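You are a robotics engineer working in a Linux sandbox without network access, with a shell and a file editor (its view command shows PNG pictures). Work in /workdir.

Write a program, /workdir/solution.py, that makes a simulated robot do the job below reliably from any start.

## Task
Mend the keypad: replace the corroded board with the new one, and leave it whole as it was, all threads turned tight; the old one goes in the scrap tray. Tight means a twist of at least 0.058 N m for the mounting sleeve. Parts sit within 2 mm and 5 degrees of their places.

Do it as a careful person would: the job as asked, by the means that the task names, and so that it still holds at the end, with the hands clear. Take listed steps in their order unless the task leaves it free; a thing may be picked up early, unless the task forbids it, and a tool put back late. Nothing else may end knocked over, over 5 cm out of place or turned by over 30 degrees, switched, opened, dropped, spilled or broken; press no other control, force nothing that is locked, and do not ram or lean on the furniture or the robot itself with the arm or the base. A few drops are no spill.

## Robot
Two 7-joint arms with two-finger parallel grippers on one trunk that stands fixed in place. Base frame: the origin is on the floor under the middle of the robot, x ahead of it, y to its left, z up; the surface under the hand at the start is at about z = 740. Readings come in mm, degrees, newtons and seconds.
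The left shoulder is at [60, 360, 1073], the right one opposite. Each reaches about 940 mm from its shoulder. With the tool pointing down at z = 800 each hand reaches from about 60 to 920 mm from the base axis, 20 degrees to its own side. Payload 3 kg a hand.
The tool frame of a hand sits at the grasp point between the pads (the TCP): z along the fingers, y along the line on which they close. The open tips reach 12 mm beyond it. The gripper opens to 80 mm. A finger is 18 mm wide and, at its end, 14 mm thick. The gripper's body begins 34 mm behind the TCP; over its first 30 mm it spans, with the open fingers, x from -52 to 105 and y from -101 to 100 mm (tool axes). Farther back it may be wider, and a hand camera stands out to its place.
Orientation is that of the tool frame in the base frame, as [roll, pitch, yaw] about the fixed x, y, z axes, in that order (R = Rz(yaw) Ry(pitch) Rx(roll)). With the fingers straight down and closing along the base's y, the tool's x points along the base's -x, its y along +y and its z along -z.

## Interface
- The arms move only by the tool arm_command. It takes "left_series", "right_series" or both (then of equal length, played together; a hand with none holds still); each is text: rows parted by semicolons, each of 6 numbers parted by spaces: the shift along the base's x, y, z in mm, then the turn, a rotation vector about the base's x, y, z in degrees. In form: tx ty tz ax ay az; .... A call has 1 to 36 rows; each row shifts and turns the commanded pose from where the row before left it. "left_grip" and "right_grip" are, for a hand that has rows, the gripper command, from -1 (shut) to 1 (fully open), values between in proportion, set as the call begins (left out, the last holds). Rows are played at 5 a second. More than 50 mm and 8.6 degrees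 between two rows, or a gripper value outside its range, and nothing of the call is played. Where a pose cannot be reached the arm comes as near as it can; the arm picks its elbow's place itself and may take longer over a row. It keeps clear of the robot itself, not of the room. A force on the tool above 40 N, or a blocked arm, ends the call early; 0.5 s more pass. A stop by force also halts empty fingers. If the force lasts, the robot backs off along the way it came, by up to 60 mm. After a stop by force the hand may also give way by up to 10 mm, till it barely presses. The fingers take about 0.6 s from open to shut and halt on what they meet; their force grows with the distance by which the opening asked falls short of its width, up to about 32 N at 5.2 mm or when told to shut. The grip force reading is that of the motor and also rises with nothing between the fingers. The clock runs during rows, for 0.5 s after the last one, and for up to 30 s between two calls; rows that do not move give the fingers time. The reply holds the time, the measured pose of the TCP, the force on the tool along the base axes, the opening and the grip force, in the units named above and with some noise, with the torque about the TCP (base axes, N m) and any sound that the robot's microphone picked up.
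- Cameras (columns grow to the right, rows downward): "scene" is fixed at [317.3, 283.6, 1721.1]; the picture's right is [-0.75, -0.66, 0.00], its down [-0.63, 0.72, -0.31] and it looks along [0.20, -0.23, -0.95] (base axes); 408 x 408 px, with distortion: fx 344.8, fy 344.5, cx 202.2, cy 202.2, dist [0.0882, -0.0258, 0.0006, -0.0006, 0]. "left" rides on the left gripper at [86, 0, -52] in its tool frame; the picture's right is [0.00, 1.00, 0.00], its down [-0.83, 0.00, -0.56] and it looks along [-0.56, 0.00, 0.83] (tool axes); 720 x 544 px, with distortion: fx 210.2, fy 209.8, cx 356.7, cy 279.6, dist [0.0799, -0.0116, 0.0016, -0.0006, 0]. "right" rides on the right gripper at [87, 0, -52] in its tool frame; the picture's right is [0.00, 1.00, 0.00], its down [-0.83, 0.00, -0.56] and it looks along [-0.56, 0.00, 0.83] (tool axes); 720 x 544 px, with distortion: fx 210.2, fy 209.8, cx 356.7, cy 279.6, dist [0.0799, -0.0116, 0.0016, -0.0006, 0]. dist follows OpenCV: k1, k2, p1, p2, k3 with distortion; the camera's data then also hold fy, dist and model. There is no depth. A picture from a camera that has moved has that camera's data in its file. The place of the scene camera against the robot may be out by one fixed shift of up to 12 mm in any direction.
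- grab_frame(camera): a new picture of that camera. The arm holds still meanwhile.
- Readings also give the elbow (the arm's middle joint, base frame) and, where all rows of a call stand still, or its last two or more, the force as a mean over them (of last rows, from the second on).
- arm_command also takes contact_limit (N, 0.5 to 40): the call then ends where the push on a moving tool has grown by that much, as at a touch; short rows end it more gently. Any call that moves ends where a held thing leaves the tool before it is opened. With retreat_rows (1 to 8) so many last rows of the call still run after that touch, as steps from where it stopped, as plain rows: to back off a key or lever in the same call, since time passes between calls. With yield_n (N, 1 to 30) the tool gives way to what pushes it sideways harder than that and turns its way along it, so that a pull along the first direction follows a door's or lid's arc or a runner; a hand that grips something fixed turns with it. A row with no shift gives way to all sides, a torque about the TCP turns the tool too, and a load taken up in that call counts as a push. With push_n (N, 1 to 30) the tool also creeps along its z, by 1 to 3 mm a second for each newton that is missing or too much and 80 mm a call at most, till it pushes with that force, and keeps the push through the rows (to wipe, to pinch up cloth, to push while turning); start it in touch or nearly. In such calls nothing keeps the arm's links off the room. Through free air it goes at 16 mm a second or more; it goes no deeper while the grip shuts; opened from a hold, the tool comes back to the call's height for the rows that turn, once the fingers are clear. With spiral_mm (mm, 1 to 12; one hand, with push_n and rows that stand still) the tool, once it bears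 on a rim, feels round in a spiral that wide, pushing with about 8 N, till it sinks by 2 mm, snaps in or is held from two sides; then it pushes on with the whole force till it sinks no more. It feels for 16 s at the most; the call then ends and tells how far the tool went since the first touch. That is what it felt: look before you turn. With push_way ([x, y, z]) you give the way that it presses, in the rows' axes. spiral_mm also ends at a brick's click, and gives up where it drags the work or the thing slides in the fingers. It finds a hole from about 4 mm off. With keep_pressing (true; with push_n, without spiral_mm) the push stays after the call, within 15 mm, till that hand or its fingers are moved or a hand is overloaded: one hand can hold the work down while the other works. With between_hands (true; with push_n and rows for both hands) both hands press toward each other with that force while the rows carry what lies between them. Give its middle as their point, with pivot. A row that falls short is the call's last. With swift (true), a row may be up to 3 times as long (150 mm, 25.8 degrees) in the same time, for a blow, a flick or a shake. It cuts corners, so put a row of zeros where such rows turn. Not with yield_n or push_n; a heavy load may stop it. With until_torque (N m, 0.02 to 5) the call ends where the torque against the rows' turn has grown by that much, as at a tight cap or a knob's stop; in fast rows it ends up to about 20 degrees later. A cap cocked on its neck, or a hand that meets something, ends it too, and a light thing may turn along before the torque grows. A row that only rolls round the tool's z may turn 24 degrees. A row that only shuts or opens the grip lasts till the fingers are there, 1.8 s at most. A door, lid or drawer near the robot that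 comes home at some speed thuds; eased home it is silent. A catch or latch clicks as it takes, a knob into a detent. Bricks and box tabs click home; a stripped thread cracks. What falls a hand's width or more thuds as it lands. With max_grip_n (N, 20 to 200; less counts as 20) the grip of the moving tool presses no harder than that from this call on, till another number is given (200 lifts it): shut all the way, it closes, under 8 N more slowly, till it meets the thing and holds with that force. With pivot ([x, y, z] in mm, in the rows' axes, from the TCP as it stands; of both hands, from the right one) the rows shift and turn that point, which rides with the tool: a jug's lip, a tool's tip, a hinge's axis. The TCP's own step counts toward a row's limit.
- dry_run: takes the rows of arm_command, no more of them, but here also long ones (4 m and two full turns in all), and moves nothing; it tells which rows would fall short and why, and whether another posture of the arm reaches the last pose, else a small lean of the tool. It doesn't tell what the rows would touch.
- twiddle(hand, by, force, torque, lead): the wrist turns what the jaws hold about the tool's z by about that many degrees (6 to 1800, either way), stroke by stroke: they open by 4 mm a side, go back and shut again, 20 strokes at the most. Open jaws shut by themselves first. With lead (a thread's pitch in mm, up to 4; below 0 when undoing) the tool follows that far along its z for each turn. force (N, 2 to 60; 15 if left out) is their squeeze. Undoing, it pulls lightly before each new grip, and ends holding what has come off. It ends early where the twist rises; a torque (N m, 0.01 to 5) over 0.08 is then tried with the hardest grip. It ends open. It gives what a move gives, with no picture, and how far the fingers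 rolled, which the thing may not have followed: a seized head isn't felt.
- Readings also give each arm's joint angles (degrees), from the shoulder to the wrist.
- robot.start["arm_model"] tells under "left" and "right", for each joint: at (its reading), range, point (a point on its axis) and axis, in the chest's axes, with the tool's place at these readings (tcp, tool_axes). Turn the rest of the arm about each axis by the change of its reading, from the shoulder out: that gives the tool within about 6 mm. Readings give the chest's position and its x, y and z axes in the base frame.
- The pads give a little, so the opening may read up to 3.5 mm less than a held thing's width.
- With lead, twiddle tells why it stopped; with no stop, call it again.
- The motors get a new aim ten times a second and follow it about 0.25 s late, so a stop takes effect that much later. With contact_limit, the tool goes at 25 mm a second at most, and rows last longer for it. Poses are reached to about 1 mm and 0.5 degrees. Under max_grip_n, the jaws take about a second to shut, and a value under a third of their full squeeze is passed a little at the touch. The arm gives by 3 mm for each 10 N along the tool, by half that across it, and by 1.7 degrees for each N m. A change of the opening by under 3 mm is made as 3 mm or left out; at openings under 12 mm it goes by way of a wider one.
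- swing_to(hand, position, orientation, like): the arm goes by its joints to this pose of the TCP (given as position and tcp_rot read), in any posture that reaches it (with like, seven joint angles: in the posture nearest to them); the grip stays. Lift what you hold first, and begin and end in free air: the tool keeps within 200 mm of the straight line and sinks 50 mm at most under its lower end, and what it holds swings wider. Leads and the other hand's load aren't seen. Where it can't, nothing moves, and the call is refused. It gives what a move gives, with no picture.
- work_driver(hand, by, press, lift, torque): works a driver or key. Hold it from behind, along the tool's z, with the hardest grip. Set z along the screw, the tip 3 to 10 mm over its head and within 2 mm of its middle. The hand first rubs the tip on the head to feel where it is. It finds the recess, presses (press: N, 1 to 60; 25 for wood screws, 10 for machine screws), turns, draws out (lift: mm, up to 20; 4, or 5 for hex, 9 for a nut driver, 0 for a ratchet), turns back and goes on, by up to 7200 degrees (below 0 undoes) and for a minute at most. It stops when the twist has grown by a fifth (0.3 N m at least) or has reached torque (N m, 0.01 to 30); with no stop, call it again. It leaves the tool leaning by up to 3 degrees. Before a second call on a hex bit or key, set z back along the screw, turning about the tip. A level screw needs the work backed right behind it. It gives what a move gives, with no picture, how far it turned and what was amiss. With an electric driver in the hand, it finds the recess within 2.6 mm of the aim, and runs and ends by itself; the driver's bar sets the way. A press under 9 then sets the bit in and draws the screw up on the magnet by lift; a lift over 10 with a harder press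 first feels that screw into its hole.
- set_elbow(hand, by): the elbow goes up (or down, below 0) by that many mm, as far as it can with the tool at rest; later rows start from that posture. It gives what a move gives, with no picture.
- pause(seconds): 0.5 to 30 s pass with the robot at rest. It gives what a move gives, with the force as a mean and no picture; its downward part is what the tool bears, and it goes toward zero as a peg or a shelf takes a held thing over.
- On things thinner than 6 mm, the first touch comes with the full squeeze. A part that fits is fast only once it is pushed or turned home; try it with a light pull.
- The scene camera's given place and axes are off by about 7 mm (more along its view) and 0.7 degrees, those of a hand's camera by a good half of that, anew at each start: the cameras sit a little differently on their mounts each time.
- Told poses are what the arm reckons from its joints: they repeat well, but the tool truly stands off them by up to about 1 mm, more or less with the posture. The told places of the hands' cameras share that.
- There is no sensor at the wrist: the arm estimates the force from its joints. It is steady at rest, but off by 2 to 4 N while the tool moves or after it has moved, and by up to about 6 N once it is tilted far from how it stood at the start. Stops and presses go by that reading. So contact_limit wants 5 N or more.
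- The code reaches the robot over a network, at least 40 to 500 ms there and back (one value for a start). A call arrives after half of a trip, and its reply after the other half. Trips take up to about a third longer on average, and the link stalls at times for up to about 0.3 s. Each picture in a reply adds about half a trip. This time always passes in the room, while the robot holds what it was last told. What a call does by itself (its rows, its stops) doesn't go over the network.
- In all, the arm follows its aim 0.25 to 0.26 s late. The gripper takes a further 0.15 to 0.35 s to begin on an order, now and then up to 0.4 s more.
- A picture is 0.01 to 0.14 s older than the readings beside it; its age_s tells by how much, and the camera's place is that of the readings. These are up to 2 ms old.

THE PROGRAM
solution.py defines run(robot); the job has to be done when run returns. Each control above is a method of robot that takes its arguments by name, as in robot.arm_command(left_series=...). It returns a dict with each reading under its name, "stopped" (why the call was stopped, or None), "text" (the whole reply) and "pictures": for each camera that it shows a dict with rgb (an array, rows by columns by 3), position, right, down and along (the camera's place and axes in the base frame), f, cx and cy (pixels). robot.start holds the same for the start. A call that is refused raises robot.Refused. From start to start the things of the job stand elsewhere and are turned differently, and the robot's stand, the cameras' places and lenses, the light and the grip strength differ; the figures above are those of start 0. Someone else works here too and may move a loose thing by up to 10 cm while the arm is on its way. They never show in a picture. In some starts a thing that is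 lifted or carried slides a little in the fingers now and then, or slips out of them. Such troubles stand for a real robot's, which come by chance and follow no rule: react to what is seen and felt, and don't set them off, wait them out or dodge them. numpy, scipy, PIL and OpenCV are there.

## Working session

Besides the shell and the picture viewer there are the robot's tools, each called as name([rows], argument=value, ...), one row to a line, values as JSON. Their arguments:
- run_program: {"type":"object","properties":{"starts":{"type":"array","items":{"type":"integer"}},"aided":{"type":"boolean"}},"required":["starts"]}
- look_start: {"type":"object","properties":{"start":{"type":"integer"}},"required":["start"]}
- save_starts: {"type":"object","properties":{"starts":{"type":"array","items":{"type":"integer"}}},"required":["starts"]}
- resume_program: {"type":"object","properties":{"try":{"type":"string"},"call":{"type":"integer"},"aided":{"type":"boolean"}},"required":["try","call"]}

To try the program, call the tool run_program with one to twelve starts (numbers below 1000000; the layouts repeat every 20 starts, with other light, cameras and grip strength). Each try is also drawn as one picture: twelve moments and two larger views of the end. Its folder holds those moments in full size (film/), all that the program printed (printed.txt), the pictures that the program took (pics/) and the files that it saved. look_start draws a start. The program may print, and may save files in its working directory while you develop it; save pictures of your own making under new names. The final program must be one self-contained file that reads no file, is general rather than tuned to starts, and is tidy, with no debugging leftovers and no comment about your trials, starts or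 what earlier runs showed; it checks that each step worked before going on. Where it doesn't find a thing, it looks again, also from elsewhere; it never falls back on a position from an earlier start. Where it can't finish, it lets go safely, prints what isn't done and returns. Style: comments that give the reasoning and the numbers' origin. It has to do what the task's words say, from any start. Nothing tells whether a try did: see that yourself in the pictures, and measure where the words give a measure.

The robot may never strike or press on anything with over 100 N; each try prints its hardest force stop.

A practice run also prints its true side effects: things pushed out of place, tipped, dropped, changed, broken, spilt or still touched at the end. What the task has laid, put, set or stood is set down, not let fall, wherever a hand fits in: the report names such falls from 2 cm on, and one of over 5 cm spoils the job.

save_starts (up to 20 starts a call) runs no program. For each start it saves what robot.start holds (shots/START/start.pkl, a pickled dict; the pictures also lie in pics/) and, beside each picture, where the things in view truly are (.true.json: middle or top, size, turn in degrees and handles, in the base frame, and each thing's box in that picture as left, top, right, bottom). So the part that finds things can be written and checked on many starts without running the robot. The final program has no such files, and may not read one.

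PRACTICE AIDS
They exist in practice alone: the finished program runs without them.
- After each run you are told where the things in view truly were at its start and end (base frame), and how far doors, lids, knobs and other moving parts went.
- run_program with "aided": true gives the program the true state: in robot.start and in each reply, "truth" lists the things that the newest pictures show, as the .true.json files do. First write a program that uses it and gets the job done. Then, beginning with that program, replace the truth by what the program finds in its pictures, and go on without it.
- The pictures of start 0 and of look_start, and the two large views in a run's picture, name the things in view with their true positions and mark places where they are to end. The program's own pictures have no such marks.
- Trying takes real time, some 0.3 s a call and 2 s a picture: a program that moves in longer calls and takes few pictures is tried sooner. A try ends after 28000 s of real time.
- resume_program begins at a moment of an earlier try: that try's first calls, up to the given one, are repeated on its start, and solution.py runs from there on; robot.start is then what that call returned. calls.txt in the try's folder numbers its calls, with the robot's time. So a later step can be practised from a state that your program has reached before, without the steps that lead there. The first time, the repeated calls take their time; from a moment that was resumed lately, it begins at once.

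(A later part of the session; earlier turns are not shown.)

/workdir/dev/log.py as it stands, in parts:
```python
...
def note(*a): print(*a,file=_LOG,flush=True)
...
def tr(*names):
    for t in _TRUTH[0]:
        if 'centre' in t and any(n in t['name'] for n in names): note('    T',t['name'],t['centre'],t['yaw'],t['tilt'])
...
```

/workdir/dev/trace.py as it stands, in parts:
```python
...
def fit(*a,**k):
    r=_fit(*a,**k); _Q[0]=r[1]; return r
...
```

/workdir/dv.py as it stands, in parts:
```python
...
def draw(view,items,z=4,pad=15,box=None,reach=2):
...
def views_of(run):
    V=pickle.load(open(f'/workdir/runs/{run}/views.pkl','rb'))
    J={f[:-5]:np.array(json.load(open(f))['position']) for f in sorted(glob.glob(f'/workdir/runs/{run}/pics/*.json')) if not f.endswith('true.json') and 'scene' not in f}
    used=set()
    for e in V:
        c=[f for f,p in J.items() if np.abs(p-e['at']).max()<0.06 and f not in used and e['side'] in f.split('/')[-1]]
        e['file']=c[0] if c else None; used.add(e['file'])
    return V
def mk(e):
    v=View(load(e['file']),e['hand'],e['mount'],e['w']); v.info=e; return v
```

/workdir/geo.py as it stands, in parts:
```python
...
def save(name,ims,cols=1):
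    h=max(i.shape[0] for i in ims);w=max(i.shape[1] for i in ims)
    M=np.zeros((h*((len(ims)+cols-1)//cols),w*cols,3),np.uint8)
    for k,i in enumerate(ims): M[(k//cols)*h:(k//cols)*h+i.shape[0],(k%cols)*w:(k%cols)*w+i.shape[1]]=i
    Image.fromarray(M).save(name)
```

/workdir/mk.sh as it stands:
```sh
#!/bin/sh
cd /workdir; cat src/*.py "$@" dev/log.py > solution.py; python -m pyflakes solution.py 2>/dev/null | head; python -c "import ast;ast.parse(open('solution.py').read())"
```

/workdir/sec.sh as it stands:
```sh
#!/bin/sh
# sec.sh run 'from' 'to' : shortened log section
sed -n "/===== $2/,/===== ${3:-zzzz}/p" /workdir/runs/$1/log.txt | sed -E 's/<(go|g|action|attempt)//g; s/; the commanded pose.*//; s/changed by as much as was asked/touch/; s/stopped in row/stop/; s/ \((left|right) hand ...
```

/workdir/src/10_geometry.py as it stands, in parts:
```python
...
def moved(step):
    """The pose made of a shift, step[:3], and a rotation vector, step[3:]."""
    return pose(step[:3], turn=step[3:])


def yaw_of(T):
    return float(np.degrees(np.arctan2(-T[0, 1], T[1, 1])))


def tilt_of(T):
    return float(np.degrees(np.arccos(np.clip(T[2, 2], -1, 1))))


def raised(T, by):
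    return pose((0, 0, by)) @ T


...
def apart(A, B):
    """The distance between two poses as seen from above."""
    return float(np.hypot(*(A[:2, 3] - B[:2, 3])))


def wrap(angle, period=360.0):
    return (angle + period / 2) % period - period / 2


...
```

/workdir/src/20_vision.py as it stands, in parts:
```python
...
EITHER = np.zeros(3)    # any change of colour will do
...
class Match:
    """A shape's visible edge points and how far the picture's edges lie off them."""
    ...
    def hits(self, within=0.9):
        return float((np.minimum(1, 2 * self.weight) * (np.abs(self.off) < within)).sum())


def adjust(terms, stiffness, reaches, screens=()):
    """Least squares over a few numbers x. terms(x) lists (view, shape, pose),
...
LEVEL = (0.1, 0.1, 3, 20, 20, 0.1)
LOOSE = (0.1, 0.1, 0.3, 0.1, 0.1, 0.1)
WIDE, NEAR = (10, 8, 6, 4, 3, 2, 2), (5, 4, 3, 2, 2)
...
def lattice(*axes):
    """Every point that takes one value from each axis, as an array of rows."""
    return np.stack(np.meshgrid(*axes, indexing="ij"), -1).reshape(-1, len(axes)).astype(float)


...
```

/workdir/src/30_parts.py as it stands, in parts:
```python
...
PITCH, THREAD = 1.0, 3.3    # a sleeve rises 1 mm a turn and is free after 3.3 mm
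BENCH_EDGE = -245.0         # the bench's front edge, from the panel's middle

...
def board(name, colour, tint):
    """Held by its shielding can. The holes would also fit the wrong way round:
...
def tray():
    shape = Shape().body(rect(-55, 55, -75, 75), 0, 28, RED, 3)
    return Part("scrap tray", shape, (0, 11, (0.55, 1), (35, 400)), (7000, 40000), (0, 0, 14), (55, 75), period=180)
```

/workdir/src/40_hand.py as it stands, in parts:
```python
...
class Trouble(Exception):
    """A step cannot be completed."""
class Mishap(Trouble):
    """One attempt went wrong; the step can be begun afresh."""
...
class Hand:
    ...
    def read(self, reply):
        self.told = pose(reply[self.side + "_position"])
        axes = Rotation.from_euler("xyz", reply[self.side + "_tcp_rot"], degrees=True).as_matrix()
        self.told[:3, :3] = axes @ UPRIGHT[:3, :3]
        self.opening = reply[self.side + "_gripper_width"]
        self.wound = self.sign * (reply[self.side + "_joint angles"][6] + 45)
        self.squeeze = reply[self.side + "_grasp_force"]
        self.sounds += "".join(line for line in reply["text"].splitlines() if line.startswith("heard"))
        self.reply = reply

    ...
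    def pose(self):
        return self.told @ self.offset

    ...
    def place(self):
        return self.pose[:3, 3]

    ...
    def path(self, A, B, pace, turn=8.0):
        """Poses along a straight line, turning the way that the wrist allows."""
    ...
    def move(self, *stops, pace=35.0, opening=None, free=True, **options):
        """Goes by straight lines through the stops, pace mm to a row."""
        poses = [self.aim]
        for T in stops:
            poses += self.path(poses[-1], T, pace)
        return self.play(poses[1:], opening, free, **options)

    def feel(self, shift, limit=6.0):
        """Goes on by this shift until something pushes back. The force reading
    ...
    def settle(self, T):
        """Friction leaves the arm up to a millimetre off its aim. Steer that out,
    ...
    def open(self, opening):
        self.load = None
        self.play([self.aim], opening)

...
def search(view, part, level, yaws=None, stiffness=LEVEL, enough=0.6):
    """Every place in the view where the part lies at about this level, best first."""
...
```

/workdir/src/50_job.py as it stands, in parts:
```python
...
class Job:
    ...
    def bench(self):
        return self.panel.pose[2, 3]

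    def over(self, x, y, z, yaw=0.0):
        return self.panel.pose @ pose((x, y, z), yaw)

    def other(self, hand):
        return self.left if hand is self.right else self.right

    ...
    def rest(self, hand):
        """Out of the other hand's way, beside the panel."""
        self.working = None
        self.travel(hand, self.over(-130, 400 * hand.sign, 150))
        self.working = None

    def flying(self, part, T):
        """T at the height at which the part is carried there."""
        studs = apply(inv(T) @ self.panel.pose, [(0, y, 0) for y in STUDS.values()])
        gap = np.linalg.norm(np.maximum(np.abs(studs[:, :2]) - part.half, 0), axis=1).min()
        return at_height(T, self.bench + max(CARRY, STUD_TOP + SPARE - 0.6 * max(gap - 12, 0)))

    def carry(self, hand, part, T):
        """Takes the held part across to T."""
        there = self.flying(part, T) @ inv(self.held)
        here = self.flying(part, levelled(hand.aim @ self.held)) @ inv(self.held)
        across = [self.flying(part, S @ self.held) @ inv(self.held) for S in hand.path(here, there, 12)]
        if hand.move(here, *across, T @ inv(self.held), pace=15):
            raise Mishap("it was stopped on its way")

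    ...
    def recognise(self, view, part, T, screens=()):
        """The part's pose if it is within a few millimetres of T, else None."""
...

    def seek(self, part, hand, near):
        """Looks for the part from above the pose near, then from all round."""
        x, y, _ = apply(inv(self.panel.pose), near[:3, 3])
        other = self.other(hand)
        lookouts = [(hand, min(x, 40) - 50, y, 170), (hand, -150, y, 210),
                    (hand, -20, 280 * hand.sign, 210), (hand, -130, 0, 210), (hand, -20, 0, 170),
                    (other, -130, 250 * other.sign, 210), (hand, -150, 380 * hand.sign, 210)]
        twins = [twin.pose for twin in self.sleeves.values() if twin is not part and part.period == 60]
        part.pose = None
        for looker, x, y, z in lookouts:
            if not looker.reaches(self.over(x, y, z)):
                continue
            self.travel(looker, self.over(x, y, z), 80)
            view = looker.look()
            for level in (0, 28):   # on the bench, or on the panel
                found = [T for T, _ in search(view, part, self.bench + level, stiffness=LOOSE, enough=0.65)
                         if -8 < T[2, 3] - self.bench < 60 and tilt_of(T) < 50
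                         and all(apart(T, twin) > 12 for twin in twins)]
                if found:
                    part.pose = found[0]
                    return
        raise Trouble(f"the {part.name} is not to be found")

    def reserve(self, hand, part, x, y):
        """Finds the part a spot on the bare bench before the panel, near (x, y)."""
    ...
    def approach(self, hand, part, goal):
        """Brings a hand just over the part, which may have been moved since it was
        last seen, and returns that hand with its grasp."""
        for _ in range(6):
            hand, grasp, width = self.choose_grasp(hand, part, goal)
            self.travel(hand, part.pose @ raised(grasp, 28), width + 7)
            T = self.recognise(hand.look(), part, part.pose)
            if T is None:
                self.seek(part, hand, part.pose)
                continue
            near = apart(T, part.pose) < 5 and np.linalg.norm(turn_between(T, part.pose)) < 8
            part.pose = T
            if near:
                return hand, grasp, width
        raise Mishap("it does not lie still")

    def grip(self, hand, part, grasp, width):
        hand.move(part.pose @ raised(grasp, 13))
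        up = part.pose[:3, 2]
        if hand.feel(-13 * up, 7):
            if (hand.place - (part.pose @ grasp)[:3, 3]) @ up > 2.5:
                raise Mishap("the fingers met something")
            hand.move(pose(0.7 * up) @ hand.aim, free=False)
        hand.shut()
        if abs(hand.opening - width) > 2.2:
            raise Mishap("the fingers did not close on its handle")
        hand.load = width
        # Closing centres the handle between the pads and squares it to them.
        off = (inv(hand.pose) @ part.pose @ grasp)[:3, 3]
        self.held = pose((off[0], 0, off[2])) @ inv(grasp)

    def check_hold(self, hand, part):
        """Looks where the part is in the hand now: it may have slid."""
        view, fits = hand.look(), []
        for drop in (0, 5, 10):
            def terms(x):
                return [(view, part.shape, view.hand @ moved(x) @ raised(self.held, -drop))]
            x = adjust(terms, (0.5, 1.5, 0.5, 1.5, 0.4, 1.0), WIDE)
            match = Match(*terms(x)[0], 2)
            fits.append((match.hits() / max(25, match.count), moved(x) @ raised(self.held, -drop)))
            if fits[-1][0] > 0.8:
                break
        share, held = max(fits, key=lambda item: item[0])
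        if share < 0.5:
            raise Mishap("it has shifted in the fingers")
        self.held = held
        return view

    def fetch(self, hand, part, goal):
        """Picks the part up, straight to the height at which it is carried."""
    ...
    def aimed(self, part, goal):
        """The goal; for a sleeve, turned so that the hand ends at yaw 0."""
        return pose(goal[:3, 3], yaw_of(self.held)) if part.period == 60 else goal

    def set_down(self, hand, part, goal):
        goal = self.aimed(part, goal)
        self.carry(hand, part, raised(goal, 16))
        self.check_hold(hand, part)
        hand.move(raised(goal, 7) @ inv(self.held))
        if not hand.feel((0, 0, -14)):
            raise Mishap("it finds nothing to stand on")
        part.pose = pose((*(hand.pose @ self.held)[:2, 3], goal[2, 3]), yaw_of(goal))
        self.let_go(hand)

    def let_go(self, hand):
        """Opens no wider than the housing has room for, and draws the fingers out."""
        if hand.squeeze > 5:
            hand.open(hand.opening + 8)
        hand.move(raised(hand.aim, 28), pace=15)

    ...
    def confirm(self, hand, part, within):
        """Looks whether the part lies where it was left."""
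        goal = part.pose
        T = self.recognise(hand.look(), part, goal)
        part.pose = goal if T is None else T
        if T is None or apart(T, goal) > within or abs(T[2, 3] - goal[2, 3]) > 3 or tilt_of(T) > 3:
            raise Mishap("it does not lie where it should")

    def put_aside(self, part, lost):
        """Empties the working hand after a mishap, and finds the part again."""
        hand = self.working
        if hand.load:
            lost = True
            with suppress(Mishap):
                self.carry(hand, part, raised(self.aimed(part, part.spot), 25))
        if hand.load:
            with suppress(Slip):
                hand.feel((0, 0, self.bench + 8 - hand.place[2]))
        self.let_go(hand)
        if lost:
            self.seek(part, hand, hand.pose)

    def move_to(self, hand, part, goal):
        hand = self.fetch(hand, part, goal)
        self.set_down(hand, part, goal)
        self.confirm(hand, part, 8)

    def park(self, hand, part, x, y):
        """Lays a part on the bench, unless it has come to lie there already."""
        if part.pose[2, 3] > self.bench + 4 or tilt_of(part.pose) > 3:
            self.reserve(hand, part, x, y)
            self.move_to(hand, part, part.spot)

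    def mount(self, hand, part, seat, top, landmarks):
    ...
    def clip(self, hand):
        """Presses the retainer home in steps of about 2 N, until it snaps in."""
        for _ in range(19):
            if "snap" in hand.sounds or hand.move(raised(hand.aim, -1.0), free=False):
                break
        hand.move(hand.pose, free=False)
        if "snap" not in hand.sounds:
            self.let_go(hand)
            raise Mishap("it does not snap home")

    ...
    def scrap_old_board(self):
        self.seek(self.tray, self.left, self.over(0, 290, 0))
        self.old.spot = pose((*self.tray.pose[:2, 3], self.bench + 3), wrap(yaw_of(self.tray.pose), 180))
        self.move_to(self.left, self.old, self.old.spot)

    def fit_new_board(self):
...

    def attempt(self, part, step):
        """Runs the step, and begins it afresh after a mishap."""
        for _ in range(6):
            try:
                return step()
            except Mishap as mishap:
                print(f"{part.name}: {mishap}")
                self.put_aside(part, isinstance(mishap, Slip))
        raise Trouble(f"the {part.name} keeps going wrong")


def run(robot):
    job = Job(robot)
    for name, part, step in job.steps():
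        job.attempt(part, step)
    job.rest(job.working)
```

resume_program(try="014_start5", call=179, aided=true)

```text
start 5: the program ran to its end; ended at 423 s after 12 calls; force stops 0; side effects: keypad retainer is still touched; picture: runs/016_start5/film.png
truly, at the start (base frame, mm): new board middle [641.0, -261.0, 754.0], turned -149.0 degrees; panel back plate middle [645.0, 0.0, 776.0], turned -90.0 degrees; mounting sleeve middle [645.0, 112.0, 784.0], turned -90.0 degrees; mounting sleeve middle [645.0, -132.0, 784.0], turned -90.0 degrees; scrap tray top [635.0, 290.0, 743.0], turned -90.0 degrees; spares rest middle [655.0, -307.0, 746.0], turned -59.0 degrees; scrap tray middle [635.0, 290.0, 754.0], turned -90.0 degrees; returned keypad panel middle [645.0, 0.0, 766.0], turned -90.0 degrees; keypad leaflet middle [858.0, 129.0, 873.0], turned -76.0 degrees
truly, at the end (base frame, mm): new board middle [644.0, -69.0, 761.0], turned -90.0 degrees; panel back plate middle [464.0, 151.0, 748.0], turned -90.0 degrees; board retainer middle [645.0, -69.0, 762.0], turned -90.0 degrees; mounting sleeve middle [553.0, 151.0, 755.0], turned -90.0 degrees; mounting sleeve middle [554.0, -70.0, 755.0], turned 90.0 degrees; corroded board middle [636.0, 290.0, 750.0], turned -90.0 degrees; scrap tray top [635.0, 290.0, 743.0], turned -90.0 degrees; returned keypad panel middle [645.0, 1.0, 766.0], turned -90.0 degrees; scrap tray middle [635.0, 290.0, 754.0], turned -90.0 degrees; spares rest middle [655.0, -307.0, 746.0], turned -59.0 degrees; keypad leaflet middle [858.0, 129.0, 873.0], turned -76.0 degrees
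0 [1.9 0.3 3.8] [-0.03  0.06 -0.07] lever y -8 x -16 [-0.4 -0.4 -0. ] [ 0.3 -0.1  0. ] 
1 [1.5 0.  6.1] [-0.1   0.13 -0.07] lever y -16 x -21 [-0.4 -0.3 -0.1] [ 0.6  -0.11  0.  ] 
2 [ 0.3 -0.2  8.2] [-0.05  0.17 -0.11] lever y -6 x -21 [-0.2 -0.2 -0.1] [ 0.7  -0.11  0.  ] 
3 [ 1.5 -0.4  9. ] [-0.05  0.17 -0.16] lever y -6 x -19 [-0.2 -0.2 -0.2] [ 1.   -0.21  0.  ] 
4 [ 0.6 -1.5 11.9] [-0.12  0.24 -0.04] lever y -10 x -20 [-0.2 -0.2 -0.3] [ 1.3  -0.31  0.1 ] 
5 [-0.5 -1.8 12.7] [-0.02  0.11 -0.15] lever y -2 x -9 [-0.1 -0.3 -0.4] [ 1.6  -0.11  0.2 ] 
6 [-0.4 -2.  15. ] [-0.09  0.25 -0.16] lever y -6 x -17 [ 0.1 -0.3 -0.4] [ 1.9  -0.21  0.2 ] 
7 [-2.2 -1.9 18.3] [-0.25  0.25 -0.17] lever y -14 x -14 [ 0.3 -0.4 -0.5] [ 2.2  -0.32 -0.  ] 
8 [-2.1 -2.6 19. ] [-0.25  0.26 -0.13] lever y -13 x -14 [ 0.2 -0.5 -0.9] [ 2.2  -0.32  0.1 ] 
9 [-3.9 -2.9 20. ] [-0.24  0.18 -0.12] lever y -12 x -9 [ 0.3 -0.5 -0.9] [ 2.9  -0.12  0.2 ] 
10 [-4.3 -3.3 21.8] [-0.26  0.17 -0.16] lever y -12 x -8 [ 0.4 -0.5 -1. ] [ 2.9  -0.12  0.1 ] 
11 [-5.7 -4.3 22.4] [-0.36  0.3  -0.13] lever y -16 x -13 [ 0.2 -0.7 -1.6] [ 3.5  -0.22  0.2 ] heard: snap
```

```bash
cd /workdir && ./sec.sh 014_start11 'take out the retainer' 'put the corroded' | cut -c1-210 | head -40; grep -l "met something" runs/*/printed.txt
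```

```text
===== take out the retainer 88
89 t286 move<travel<rest<travel l r2  [416.5,313.9,828.5] y-0.4 w 37.6 g 0.0 F [1.5,0.0,0.5] J [39,-30,4] 
90 t288 move<travel<rest<travel l r8  [465.8,550.0,890.4] y-0.1 w 37.6 g 0.1 F [-0.1,-0.3,0.4] J [20,-44,-28] 
91 t292 move<travel<look_at_housing<remove_retainer r r12 {'grip': 0.5} [595.7,80.7,807.3] y-0.1 w 59.9 g 0.0 F [-1.1,0.4,-1.5] J [38,2,41] 
92 look 28 look_at_housing<remove_retainer r
   ## track_panel True [595.32 149.67 740.96] y-0.10 t[ 0. -0.] q0.97
93 t293 move<travel<reserve r r1  [594.9,80.5,829.0] y-0.1 w 59.9 g 0.0 F [-1.5,0.5,-0.4] J [38,2,41] 
94 t294 move<travel<reserve r r6 {'grip': 1.0} [465.0,186.2,940.4] y-0.2 w 79.9 g 0.0 F [0.7,-0.7,-1.1] J [49,5,56] 
95 look 29 reserve<park<remove_retainer r
   ## reserve [-98.  35.   0.] y-0.00 t[0. 0.]
96 t298 move<travel<approach<fetch r r13 {'grip': -0.28} [593.7,103.5,801.9] y89.8 w 29.3 g 0.1 F [-0.8,-0.2,-0.7] J [28,16,-39] 
97 look 30 approach<fetch<move_to<park r
   ## recognise retainer exp [595.62  79.22 757.93] y-0.06 t[-0.  0.] got [594.5   79.79 757.77] y-0.20 t[-0. -0.] q0.89 T([594.0,81.0,762.0],0.0,0)
98 t304 move<unclip<fetch<move_to l r19 {'grip': 0.4} [595.8,198.1,798.7] y-90.1 w 55.6 g 0.1 F [1.6,0.7,-0.4] J [-17,30,-91] [('L',[595.8,198.1,798.7],[1.6,0.7,-0.4])]
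99 t306 move<feel<unclip<fetch l r8 {'contact_limit': 6.0} [595.1,198.4,782.6] y-90.1 w 55.6 g 0.1 F [1.8,1.2,0.2] J [-17,30,-91] ["stop 8: touch
100 t308 unclip<fetch<move_to<park l r8 {'push_n': 30,'push_way': [-0.001,-0.42,-0.91],'keep_pressing': True} [596.2,197.4,781.0] y-90.1 w 55.6 g 0.0 F [-7.7,13.8,26.4] J [-16,29,-90] [('L',[596.2,197.4,781.0],
101 look 31 unclip<fetch<move_to<park r
   ## recognise retainer exp [594.5   79.79 757.77] y-0.20 t[-0. -0.] got [595.69  78.99 757.96] y-0.21 t[-0. -0.] q0.92 T([595.0,80.0,762.0],0.0,0)
102 t309 moverip<unclip<fetch r r1  [591.5,102.7,786.6] y89.8 w 29.3 g 0.0 F [-0.3,1.5,-0.8] J [25,19,-37] [('L',[596.2,197.4,781.0],[-7.1,13.3,25.8])]
103 t311 move<feelrip<unclip r r5 {'contact_limit': 7} [591.8,103.2,780.1] y89.8 w 29.2 g 0.0 F [2.1,-1.5,-2.4] J [26,19,-37] ["stop 5: touch
104 t316 move<unclip<fetch<move_to l r20  [464.7,544.9,879.9] y0.2 w 55.6 g 0.1 F [1.2,0.5,1.1] J [-36,12,-24] [('L',[464.7,544.9,879.9],[1.2,0.5,1.1])]
105 t316 move<let_go<put_aside r r2  [592.2,102.5,808.1] y89.7 w 29.3 g 0.1 F [0.1,0.1,-1.4] J [25,20,-37] 
===== take out the retainer 105
106 t317 move<travel<look_at_housing<remove_retainer r r1  [592.8,102.7,828.1] y89.8 w 29.3 g 0.0 F [1.3,0.4,-1.5] J [24,20,-38] 
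107 t320 move<travel<look_at_housing<remove_retainer r r13 {'grip': 0.5} [594.5,81.2,807.4] y-0.2 w 60.5 g 0.0 F [1.1,0.7,-1.5] J [37,3,42] 
108 look 32 look_at_housing<remove_retainer r
   ## track_panel True [595.88 148.68 740.73] y-0.12 t[ 0. -0.] q0.92
109 t322 move<travel<reserve r r1  [594.6,80.5,828.1] y-0.1 w 60.5 g 0.0 F [0.8,-1.3,-1.4] J [36,4,42] 
110 t324 move<travel<reserve r r6 {'grip': 1.0} [466.8,184.2,941.0] y-0.2 w 79.9 g 0.1 F [-1.5,-1.2,-1.7] J [48,7,56] 
111 look 33 reserve<park<remove_retainer r
   ## reserve [-98.  35.   0.] y-0.00 t[0. 0.]
112 t328 move<travel<approach<fetch r r13 {'grip': -0.28} [593.0,104.1,801.6] y89.8 w 29.3 g 0.1 F [-0.5,-2.0,-0.3] J [26,18,-38] 
113 look 34 approach<fetch<move_to<park r
   ## recognise retainer exp [595.69  78.99 757.96] y-0.21 t[-0. -0.] got [595.47  78.86 757.97] y-0.18 t[-0.  0.] q0.92 T([595.0,80.0,762.0],0.0,0)
114 t333 move<unclip<fetch<move_to l r19 {'grip': 0.4} [596.0,197.2,798.4] y-90.3 w 55.6 g 0.1 F [1.0,2.2,-0.2] J [-18,31,-90] [('L',[596.0,197.2,798.4],[1.0,2.2,-0.2])]
115 t335 move<feel<unclip<fetch l r8 {'contact_limit': 6.0} [596.1,196.7,782.6] y-90.3 w 55.6 g 0.1 F [1.4,1.9,0.9] J [-18,30,-90] ["stop 8: touch
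116 t338 unclip<fetch<move_to<park l r8 {'push_n': 30,'push_way': [-0.001,-0.42,-0.91],'keep_pressing': True} [596.1,196.5,780.8] y-90.4 w 55.6 g 0.0 F [-10.3,11.9,28.4] J [-17,30,-89] [('L',[596.1,196.5,780.8]
117 look 35 unclip<fetch<move_to<park r
   ## recognise retainer exp [595.47  78.86 757.97] y-0.18 t[-0.  0.] got [595.52  79.11 757.89] y-0.26 t[-0. -0.] q0.87 T([595.0,80.0,762.0],0.0,0)
118 t339 moverip<unclip<fetch r r1  [592.3,102.6,787.0] y89.8 w 29.3 g 0.0 F [-0.7,-0.3,-0.5] J [25,19,-37] [('L',[596.1,196.5,780.8],[-9.9,11.4,28.2])]
runs/009_start1/printed.txt
runs/009_start3/printed.txt
runs/012_start5/printed.txt
runs/014_start11/printed.txt
```

```bash
cd /workdir && cp -r src old/src_014 && python - <<'EOF'
import re
p='src/50_job.py'; s=open(p).read()
def rep(a,b):
    global s
    assert s.count(a)==1,(s.count(a),a); s=s.replace(a,b)
rep('''    def seek(self, part, hand, near):''','''    def seek(self, part, hand, near, stiffness=LOOSE):''')
rep('''search(view, part, self.bench + level, stiffness=LOOSE, enough=0.65)''','''search(view, part, self.bench + level, stiffness=stiffness, enough=0.65)''')
rep('''raised(grasp, 28), width + 7)''','''raised(grasp, 28), width + 6)''')
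rep('''        hand.move(part.pose @ raised(grasp, 13))
''','''        hand.settle(part.pose @ raised(grasp, 13))
''')
rep('''        for drop in (0, 5, 10):
            def terms(x):
                return [(view, part.shape, view.hand @ moved(x) @ raised(self.held, -drop))]
            x = adjust(terms, (0.5, 1.5, 0.5, 1.5, 0.4, 1.0), WIDE)
            match = Match(*terms(x)[0], 2)
            fits.append((match.hits() / max(25, match.count), moved(x) @ raised(self.held, -drop)))
''','''        # A sleeve may also be held by its corners rather than its flats.
        for drop, yaw in lattice((0, 5, 10), (0, 30, 15, -15) if part.period == 60 else (0,)):
            guess = raised(self.held, -drop) @ pose(yaw=yaw)

            def terms(x):
                return [(view, part.shape, view.hand @ moved(x) @ guess)]
            x = adjust(terms, (0.5, 1.5, 0.5, 1.5, 0.4, 1.0), WIDE)
            match = Match(*terms(x)[0], 2)
            fits.append((match.hits() / max(25, match.count), moved(x) @ guess))
''')
rep('''hand.open(hand.opening + 8)''','''hand.open(hand.opening + 7)''')
rep('''        """Presses the retainer home in steps of about 2 N, until it snaps in."""
        for _ in range(19):
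            if "snap" in hand.sounds or hand.move(raised(hand.aim, -1.0), free=False):
                break
        hand.move(hand.pose, free=False)
''','''        """Presses the retainer home in steps of about 2 N, until it snaps in. Its
        tab is near one end, so the hand also tips a little toward the other."""
        tip = pose(turn=0.25 * self.panel.pose[:3, 0])[:3, :3]
        for _ in range(20):
            if "snap" in hand.sounds or np.linalg.norm(hand.force) > 35:    # the robot stops at 40 N
                break
            T = raised(hand.aim, -1.0)
            T[:3, :3] = tip @ T[:3, :3]
            hand.move(T, free=False)
        hand.move(hand.pose, free=False)
''')
rep('''        self.seek(self.tray, self.left, self.over(0, 290, 0))
        self.old.spot = pose((*self.tray.pose[:2, 3], self.bench + 3), wrap(yaw_of(self.tray.pose), 180))
        self.move_to(self.left, self.old, self.old.spot)
''','''        old, tray = self.old, self.tray
        self.reserve(self.left, old, -190, -100)
        self.seek(tray, self.left, self.over(0, 290, 0), LEVEL)
        goal = pose((*tray.pose[:2, 3], self.bench + TRAY_FLOOR), wrap(yaw_of(tray.pose), 180))
        hand = self.fetch(self.left, old, goal)
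        self.carry(hand, old, self.flying(old, goal))
        view = self.check_hold(hand, old)
        if self.recognise(view, tray, tray.pose, [(old.shape, view.hand @ self.held)]) is None:
            raise Mishap("the scrap tray is no longer there")
        self.set_down(hand, old, goal)
''')
rep('''        part.pose = pose((*(hand.pose @ self.held)[:2, 3], goal[2, 3]), yaw_of(goal))
        self.let_go(hand)
''','''        part.pose = pose((*(hand.pose @ self.held)[:2, 3], goal[2, 3]), yaw_of(goal))
        self.let_go(hand)
        self.confirm(hand, part, 8)
''')
rep('''    def move_to(self, hand, part, goal):
        hand = self.fetch(hand, part, goal)
        self.set_down(hand, part, goal)
        self.confirm(hand, part, 8)

''','')
rep('''            self.move_to(hand, part, part.spot)
''','''            self.set_down(self.fetch(hand, part, part.spot), part, part.spot)
''')
rep('''    def put_aside(self, part, lost):
        """Empties the working hand after a mishap, and finds the part again."""
        hand = self.working
        if hand.load:
            lost = True
            with suppress(Mishap):
                self.carry(hand, part, raised(self.aimed(part, part.spot), 25))
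        if hand.load:
            with suppress(Slip):
                hand.feel((0, 0, self.bench + 8 - hand.place[2]))
        self.let_go(hand)
        if lost:
            self.seek(part, hand, hand.pose)
''','''    def put_aside(self, hand, part):
        """Empties the hand after a mishap; what it holds goes on the bench."""
        if hand.load:
            part.pose = None
            with suppress(Mishap):
                self.carry(hand, part, raised(self.aimed(part, part.spot), 25))
        if hand.load:
            with suppress(Slip):
                hand.feel((0, 0, self.bench + 8 - hand.place[2]))
        self.let_go(hand)
''')
s=s[:s.index('    def attempt(self, part, step):')]+'''    def attempt(self, part, step):
        """Runs the step, and begins it afresh after a mishap."""
        for again in range(6):
            try:
                if again and self.working:
                    self.put_aside(self.working, part)
                    if part.pose is None:
                        self.seek(part, self.working, self.working.pose)
                return step()
            except (Mishap, self.left.robot.Refused) as mishap:
                print(f"{part.name}: {mishap}")
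                if isinstance(mishap, Slip):
                    part.pose = None
        raise Trouble(f"the {part.name} keeps going wrong")


def run(robot):
    job = Job(robot)
    steps = job.steps()
    for done, (_, part, step) in enumerate(steps):
        try:
            job.attempt(part, step)
        except Exception as trouble:    # whatever it is, the hand must not be left holding
            print(f"Stopped: {trouble}. Not done: " + "; ".join(name for name, _, _ in steps[done:]))
            if job.working:
                with suppress(Trouble, robot.Refused):
                    job.put_aside(job.working, part)
            break
    else:
        print("The keypad is mended.")
    if job.working:
        with suppress(Trouble, robot.Refused):
            job.rest(job.working)
'''
open(p,'w').write(s)
p='src/40_hand.py'; s=open(p).read()
rep('''        self.squeeze = reply[self.side + "_grasp_force"]
''','''        self.squeeze, self.force = reply[self.side + "_grasp_force"], np.array(reply[self.side + "_wrist_force"])
''')
open(p,'w').write(s)
p='src/30_parts.py'; s=open(p).read()
rep('''BENCH_EDGE = -245.0 ''','''TRAY_FLOOR = 3.0
BENCH_EDGE = -245.0 ''')
open(p,'w').write(s)
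EOF
cat >> dev/trace.py <<'EOF'
_att=Job.attempt
def _attempt(self,part,step):
    try: return _att(self,part,step)
    except Exception: note(traceback.format_exc()); raise
Job.attempt=_attempt
EOF
./mk.sh dev/trace.py; grep -n "rest(self, hand)" -A6 src/50_job.py
```

```text
55:    def rest(self, hand):
56-        """Out of the other hand's way, beside the panel."""
57-        self.working = None
58-        self.travel(hand, self.over(-130, 400 * hand.sign, 150))
59-        self.working = None
60-
61-    def flying(self, part, T):
```

```bash
cd /workdir && cat dv.py; ./sec.sh 014_start9 'put the corroded' 'put in the new' | cut -c1-200
```

```text
import glob, json, pickle, os, time, sys
_src=''.join(open(f).read() for f in sorted(glob.glob('/workdir/src/*.py')))
exec(compile(_src,'solution_src','exec'))
from PIL import Image
from geo import load, save
np.set_printoptions(precision=2,suppress=True,linewidth=160)
class FakeRobot:
    def __init__(s,start): s.start=start; s.next=None
    def grab_frame(s,camera): return dict(pictures={camera:s.next})
def view_of(hand,pic,w):
    hand.robot.next=pic; hand.opening=w; return hand.look()
def draw(view,items,z=4,pad=15,box=None,reach=2):
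    ms=[Match(view,it[0],it[1],reach,*it[2:]) for it in items]
    if box is None:
        P=np.vstack([m.pixel for m in ms]) if sum(m.count for m in ms) else np.array([[0,0],[700,500]])
        box=(max(0,int(P[:,0].min())-pad),max(0,int(P[:,1].min())-pad),min(720,int(P[:,0].max())+pad),min(544,int(P[:,1].max())+pad))
    l,t,r,b=box
    im=cv2.resize(np.clip(view.image[t:b,l:r],0,255).astype(np.uint8),None,fx=z,fy=z,interpolation=cv2.INTER_CUBIC)
    for m in ms:
        for p,o,w in zip(m.pixel,m.off,m.weight):
            q=((p-(l,t)+0.5)*z-0.5)
            cv2.circle(im,(int(round(q[0])),int(round(q[1]))),1,(0,255,255) if abs(o)<0.9 and w>0.3 else (255,0,255),-1)
    return im
def ortho(view,T,x0,x1,y0,y1,z,s=6,grid=10,gain=1):
    xs=np.arange(x1,x0,-1/s); ys=np.arange(y1,y0,-1/s)
    X,Y=np.meshgrid(xs,ys,indexing='ij'); P=apply(T,np.stack([X,Y,np.full(X.shape,z)],-1))
    im=view.sample(view.project(P)); im=np.clip(255*(np.maximum(im,0)/255)**(1/gain),0,255).astype(np.uint8)
    for x in np.arange(np.ceil(x0/grid)*grid,x1,grid):
        r=int(round((x1-x)*s)); cv2.putText(im,'%d'%x,(2,r+4),0,0.4,(255,255,0),1)
        for y in np.arange(np.ceil(y0/grid)*grid,y1,grid): cv2.circle(im,(int(round((y1-y)*s)),r),1,(0,255,255),-1)
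    for y in np.arange(np.ceil(y0/grid)*grid,y1,grid):
        k=int(round((y1-y)*s)); cv2.putText(im,'%d'%y,(k-10,12),0,0.4,(255,255,0),1)
    return im
def show(T): return '%s yaw %.2f tilt %s'%(T[:3,3],yaw_of(T),np.degrees(T[:2,2]).round(1))
def views_of(run):
    V=pickle.load(open(f'/workdir/runs/{run}/views.pkl','rb'))
    J={f[:-5]:np.array(json.load(open(f))['position']) for f in sorted(glob.glob(f'/workdir/runs/{run}/pics/*.json')) if not f.endswith('true.json') and 'scene' not in f}
    used=set()
    for e in V:
        c=[f for f,p in J.items() if np.abs(p-e['at']).max()<0.06 and f not in used and e['side'] in f.split('/')[-1]]
        e['file']=c[0] if c else None; used.add(e['file'])
    return V
def mk(e):
    v=View(load(e['file']),e['hand'],e['mount'],e['w']); v.info=e; return v
===== put the corroded board in the scrap tray 120
121 t351 move<travel<rest<travel r r2  [494.0,205.5,827.5] y90.1 w 29.2 g 0.1 F [-1.3,-1.0,-1.5] J [34,23,-26] 
122 t354 move<travel<rest<travel r r14  [464.1,-250.8,889.1] y0.0 w 29.2 g 0.0 F [-0.9,-0.4,-1.2] J [8,7,14] 
123 t356 move<travel<seek l r4 {'grip': 1.0} [544.9,438.5,909.8] y-0.3 w 79.5 g 0.1 F [-2.0,0.4,-0.4] J [-27,18,-7] 
124 look 35 seek<scrap_old_board l
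   ## seek scrap tray [590.57 439.4  736.57] y-2.33 t[9.7 2.7] T([585.0,440.0,754.0],0.0,0)
125 t360 move<travel<approach<fetch l r12 {'grip': -0.28} [595.5,78.9,795.8] y-0.1 w 29.2 g 0.0 F [-1.0,-0.3,0.4] J [7,20,42] 
126 look 36 approach<fetch<move_to<scrap_old_board l
   ## recognise corroded board exp [595.33  79.48 754.59] y0.05 t[ 0. -0.] got [596.12  80.88 754.72] y-0.39 t[ 0. -0.] q0.87 T([595.0,80.0,761.0],0.0,0)
127 t361 moverip<fetch<move_to l r1  [596.2,80.3,781.9] y-0.6 w 29.2 g 0.1 F [-0.3,-0.4,1.3] J [8,19,42] 
128 t363 move<feelrip<fetch l r5 {'contact_limit': 7} [595.7,80.0,768.7] y-0.6 w 29.2 g 0.1 F [-1.2,0.2,3.3] J [8,18,42] 
129 t364 shutrip<fetch<move_to l r1 {'max_grip_n': 200,'grip': -1.0} [595.7,80.2,768.7] y-0.6 w 21.1 g 38.3 F [0.2,0.1,0.3] J [8,18,42] 
130 t366 move<feel<fetch<move_to l r6 {'contact_limit': 15} [595.3,79.9,786.6] y-0.6 w 21.1 g 37.9 F [-0.1,0.5,-2.2] J [8,19,42] 
131 t367 move<fetch<move_to<scrap_old_board l r2  [595.6,80.3,804.9] y-0.6 w 21.1 g 37.1 F [-0.6,-0.6,-0.9] J [7,20,41] 
132 look 37 check_hold<_check_hold<fetch<move_to l
   ## hold corroded board was [ -0.2    0.   -13.98] y-0.00 t[0. 0.] now [ -0.74  -0.08 -13.85] y0.73 t[-0.  -0.1] true-est [-0.5  0.2  1. ] yaw -0 tilt 0
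133 t375 move<carry<set_down<move_to l r33  [589.6,440.5,772.5] y-3.3 w 21.1 g 38.1 F [1.2,-0.3,1.2] J [-27,16,2] 
134 look 38 check_hold<_check_hold<set_down<move_to l
   ## hold corroded board was [ -0.74  -0.08 -13.85] y0.73 t[-0.  -0.1] now [ -0.8   -0.14 -13.87] y0.54 t[-0.3 -0.2] true-est [-0.4  0.1  0.4] yaw -0 tilt 0
135 t376 move<set_down<move_to<scrap_old_board l r1  [590.2,439.4,763.2] y-3.3 w 21.1 g 37.9 F [1.0,-0.8,2.2] J [-26,15,3] 
136 t378 move<feel<set_down<move_to l r5 {'contact_limit': 6.0} [591.3,439.2,757.9] y-3.3 w 21.1 g 38.2 F [-0.8,-0.5,2.6] J [-25,14,3] ["stop 5: touch
137 t380 open<let_go<set_down<move_to l r1 {'grip': -0.27} [590.5,438.8,757.8] y-3.3 w 29.2 g 0.0 F [-0.1,-0.1,1.5] J [-25,14,3] 
138 t381 move<let_go<set_down<move_to l r2  [590.5,440.2,785.5] y-3.2 w 29.2 g 0.1 F [0.4,0.3,-2.0] J [-27,17,1] 
139 look 39 confirm<move_to<scrap_old_board l
   ## recognise corroded board exp [591.11 439.6  742.74] y-2.33 t[ 0. -0.] got [590.59 439.16 743.64] y-2.87 t[ 0. -0.] q0.91 T([590.0,439.0,750.0],-3.0,0)
===== put in the new board 139
```

```bash
cd /workdir && cat > t23.py <<'EOF'
from dv import *
ims=[]
for run in sorted(os.path.basename(p) for p in glob.glob('runs/014_*')):
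    V=views_of(run); tr=tray(); old=board('o',EITHER,None)
    e=[e for e in V if e['tag'].startswith('seek<scrap')][0]; v=mk(e)
    t=[t for t in e['truth'] if t['name']=='scrap tray' and 'centre' in t][0]
    f=search(v,tr,740,stiffness=LEVEL,enough=0.3)
    T=f[0][0]
    e2=[e for e in V if 'set_down<move_to' in e['tag'] and e['side']=='left' and e['n']>e2n][0] if False else [x for x in V if x['n']>e['n'] and 'set_down' in x['tag']][0]
    v2=mk(e2); sc=[(old.shape,v2.hand@pose((0,0,-14)))]
    A,q=fit([v2],tr.shape,T,LOOSE,WIDE,sc); B,q2=fit([v2],tr.shape,T,LEVEL,WIDE,sc)
    off=[fit([v2],tr.shape,pose(d)@T,LEVEL,WIDE,sc)[1] for d in ((30,0,0),(0,30,0),(-30,0,0),(25,25,0))]
    print(run[4:],'err',(T[:3,3]-t['centre']+(0,0,14)).round(1),'q %.2f'%f[0][1],'| loose %.2f tilt %.1f level %.2f d %.1f'%(q,tilt_of(A),q2,apart(B,T)),np.round(off,2))
    if run in('014_start9','014_start1'): ims+= [draw(v,[(tr.shape,T)],z=1,box=(0,0,720,544)),draw(v2,[(tr.shape,B,sc)],z=1,box=(0,0,720,544))]
save('/workdir/tmp_a.png',np.vstack([np.hstack(ims[:2]),np.hstack(ims[2:])])) if 0 else Image.fromarray(np.vstack([np.hstack(ims[:2]),np.hstack(ims[2:])])).save('tmp_a.png')
EOF
python t23.py
```

```text
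Traceback (most recent call last):
  File "/workdir/t23.py", line 5, in <module>
    e=[e for e in V if e['tag'].startswith('seek<scrap')][0]; v=mk(e)
      ~~~~~~~~~~~~~~~~~~~~~~~~~~~~~~~~~~~~~~~~~~~~~~~~~~~^^^
IndexError: list index out of range
```

View /workdir/tmp_a.png

```text
The path /workdir/tmp_a.png does not exist. Please provide a valid path.
```

```bash
cd /workdir && sed -i "s/e\['tag'\].startswith('seek<scrap')/'seek' in e['tag'] and 'scrap' in e['tag']/" t23.py && python t23.py
```

```text
start0 err [ 1.   0.8 -0.2] q 0.68 | loose 0.99 tilt 0.2 level 0.91 d 0.5 [0.37 0.38 0.34 0.  ]
start1 err [ 1.1  0.8 -0.5] q 0.73 | loose 1.00 tilt 0.1 level 1.00 d 0.2 [0.35 0.37 0.36 0.  ]
start10 err [ 0.9  0.1 -0.3] q 0.72 | loose 1.00 tilt 0.1 level 0.97 d 0.1 [0.35 0.39 0.38 0.  ]
start11 err [ 0.4  0.5 -0.6] q 0.90 | loose 0.99 tilt 0.2 level 1.00 d 0.5 [0.36 0.39 0.37 0.  ]
start12 err [ 0.9  2.  -0.1] q 0.89 | loose 0.96 tilt 0.2 level 0.96 d 0.5 [0.35 0.34 0.37 0.01]
start2 err [ 0.5  0.8 -0.2] q 0.73 | loose 0.97 tilt 0.3 level 0.94 d 1.0 [0.34 0.36 0.32 0.  ]
start4 err [ 1.  -0.8 -0.3] q 0.75 | loose 0.99 tilt 0.0 level 0.99 d 0.5 [0.36 0.35 0.37 0.  ]
start5 err [ 0.2 -0.6 -0.4] q 0.83 | loose 0.98 tilt 0.2 level 0.99 d 0.7 [0.42 0.36 0.31 0.  ]
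start6 err [ 0.4  1.  -0.5] q 0.74 | loose 0.98 tilt 0.2 level 0.97 d 0.2 [0.35 0.36 0.37 0.  ]
start7 err [ 0.1  0.9 -0.4] q 0.89 | loose 0.99 tilt 0.1 level 0.99 d 0.5 [0.35 0.37 0.32 0.01]
start8 err [-0.1 -0.5 -0.4] q 0.81 | loose 0.98 tilt 0.2 level 0.96 d 0.4 [0.4  0.39 0.38 0.01]
start9 err [ 0.4  0.4 -0.3] q 0.66 | loose 0.99 tilt 0.3 level 0.92 d 0.5 [0.35 0.41 0.38 0.  ]
```

View /workdir/tmp_a.png

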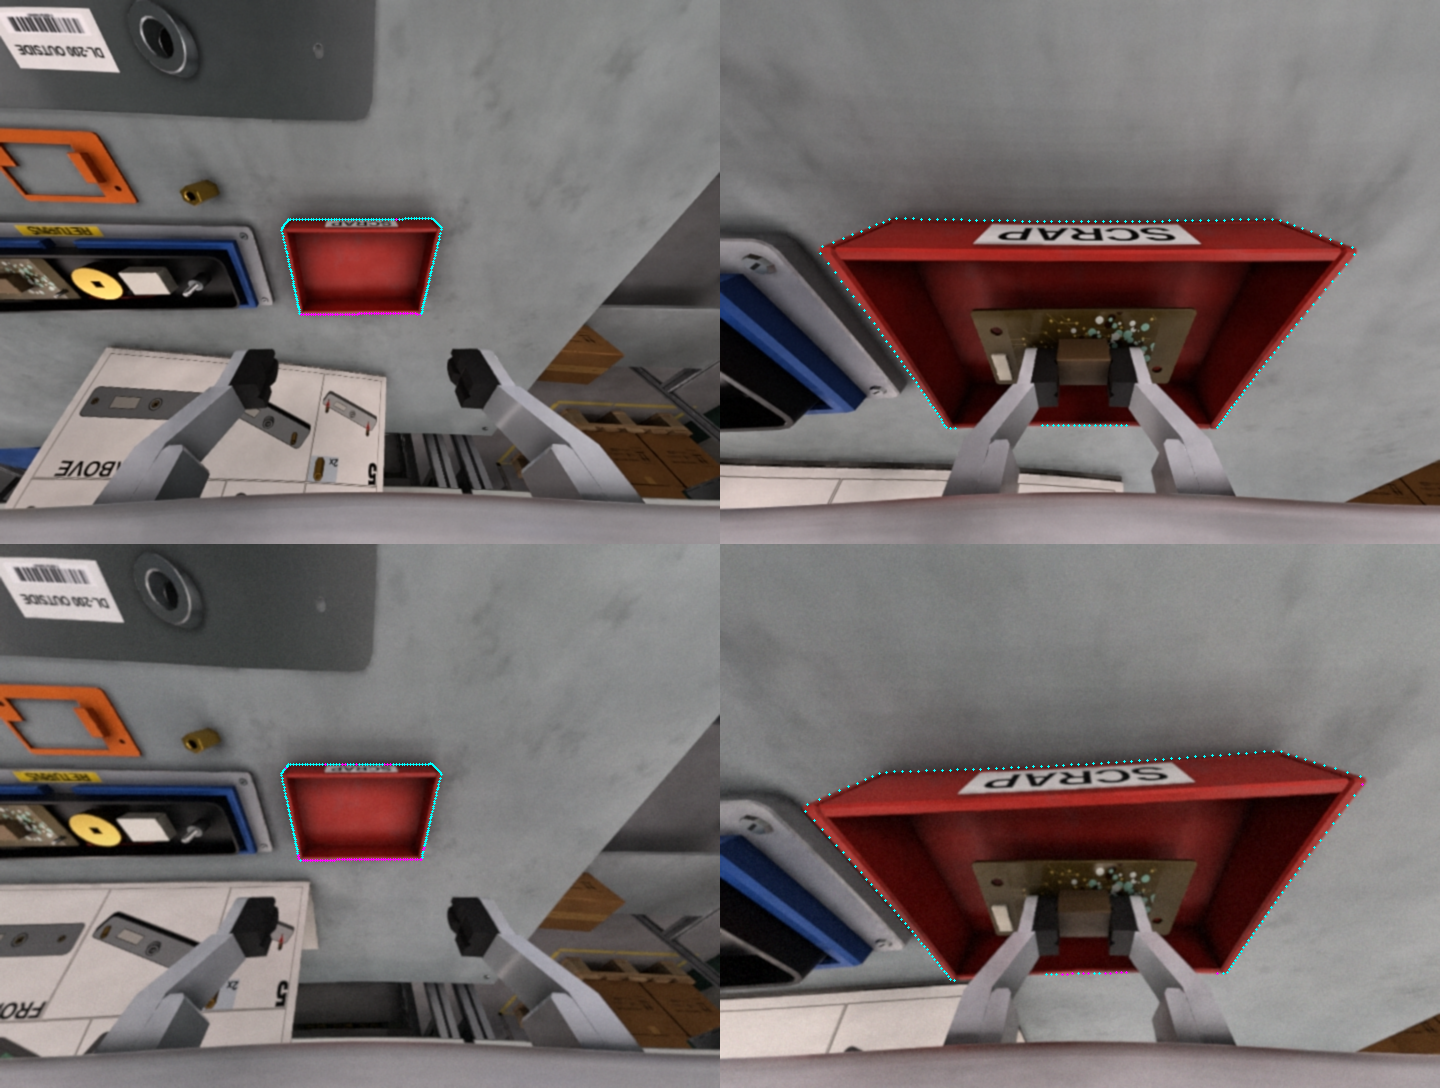

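```bash
cd /workdir && cat > t24.py <<'EOF'
from dv import *
ims=[]
for run in ('014_start9','014_start0'):
    V=views_of(run); tr=tray()
    e=[e for e in V if 'seek' in e['tag'] and 'scrap' in e['tag']][0]; v=mk(e)
    T=search(v,tr,740,stiffness=LEVEL,enough=0.3)[0][0]
    m=Match(v,tr.shape,T,2); far=m.points[:,0]>54
    print(m.off[far].round(1)[::4],m.weight[far].round(1)[::4], m.off[m.points[:,0]<-54].round(1)[::4])
    ims.append(draw(v,[(tr.shape,T)],z=4,box=(270,200,460,330)))
Image.fromarray(np.hstack(ims)).save('tmp_a.png')
EOF
python t24.py
```

```text
[-0.8 -1.2 -1.2 -1.2 -1.8 -1.8 -1.8 -1.8 -1.8 -1.8 -1.8 -1.8 -1.4] [1. 1. 1. 1. 1. 1. 1. 1. 1. 1. 1. 1. 1.] [-0.5 -0.4 -0.6 -0.   0.1  0.4  1.6  0.2  0.2  0.2  1.6  0.2  0.3  0.4  0.3 -0.6 -0.9]
[-0.4 -0.6 -0.7  0.  -0.   0.3 -0.8 -0.7 -0.7  1.6  1.5 -0.2  0.2  0.1 -0.  -0.9 -0.8] [1.  1.  1.  1.  1.  1.  0.7 0.7 0.5 0.6 0.7 0.8 1.  1.  1.  1.  1. ] [-0.9 -1.2 -1.2 -1.2 -1.2 -1.2 -1.2 -1.2 -1.2 -0.2 -1.2 -1.2 -1. ]
```

View /workdir/tmp_a.png

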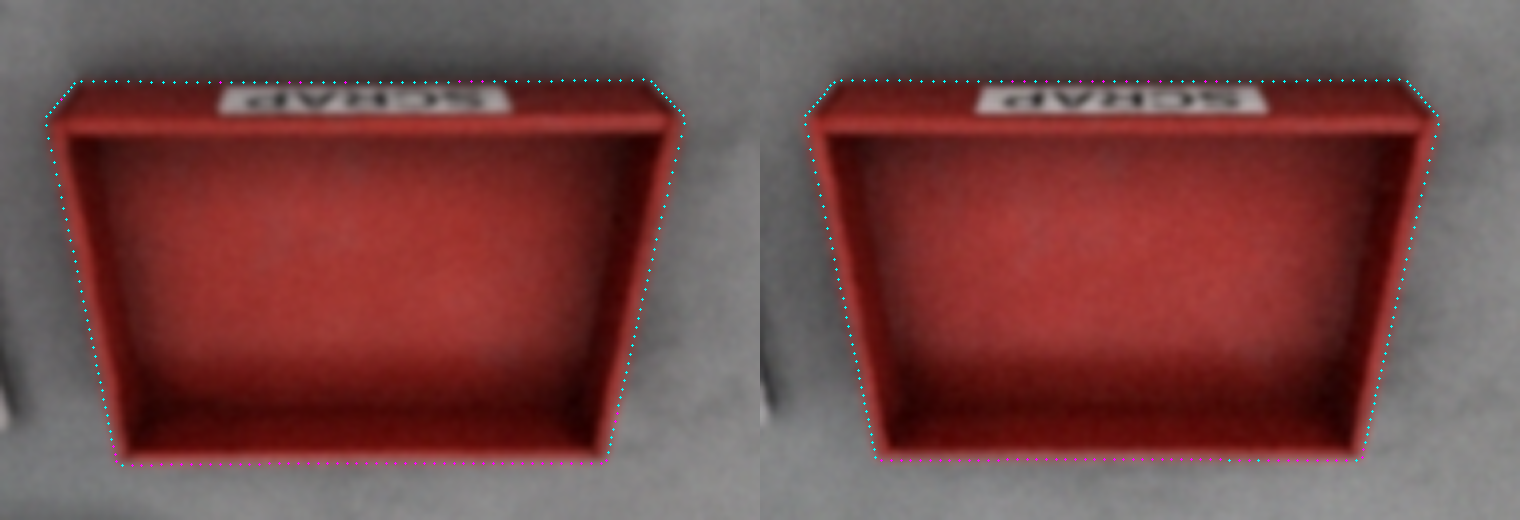

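```bash
cd /workdir && python - <<'EOF'
p='src/50_job.py'; s=open(p).read()
def rep(a,b):
    global s
    assert s.count(a)==1,(s.count(a),a); s=s.replace(a,b)
rep('''near, stiffness=LOOSE):''','''near, stiffness=LOOSE, enough=0.65):''')
rep('''stiffness=stiffness, enough=0.65)''','''None, stiffness, enough)''')
rep('''self.over(0, 290, 0), LEVEL)''','''self.over(0, 290, 0), LEVEL, 0.5)''')
open(p,'w').write(s)
EOF
./mk.sh dev/trace.py
```

```text
(no output)
```

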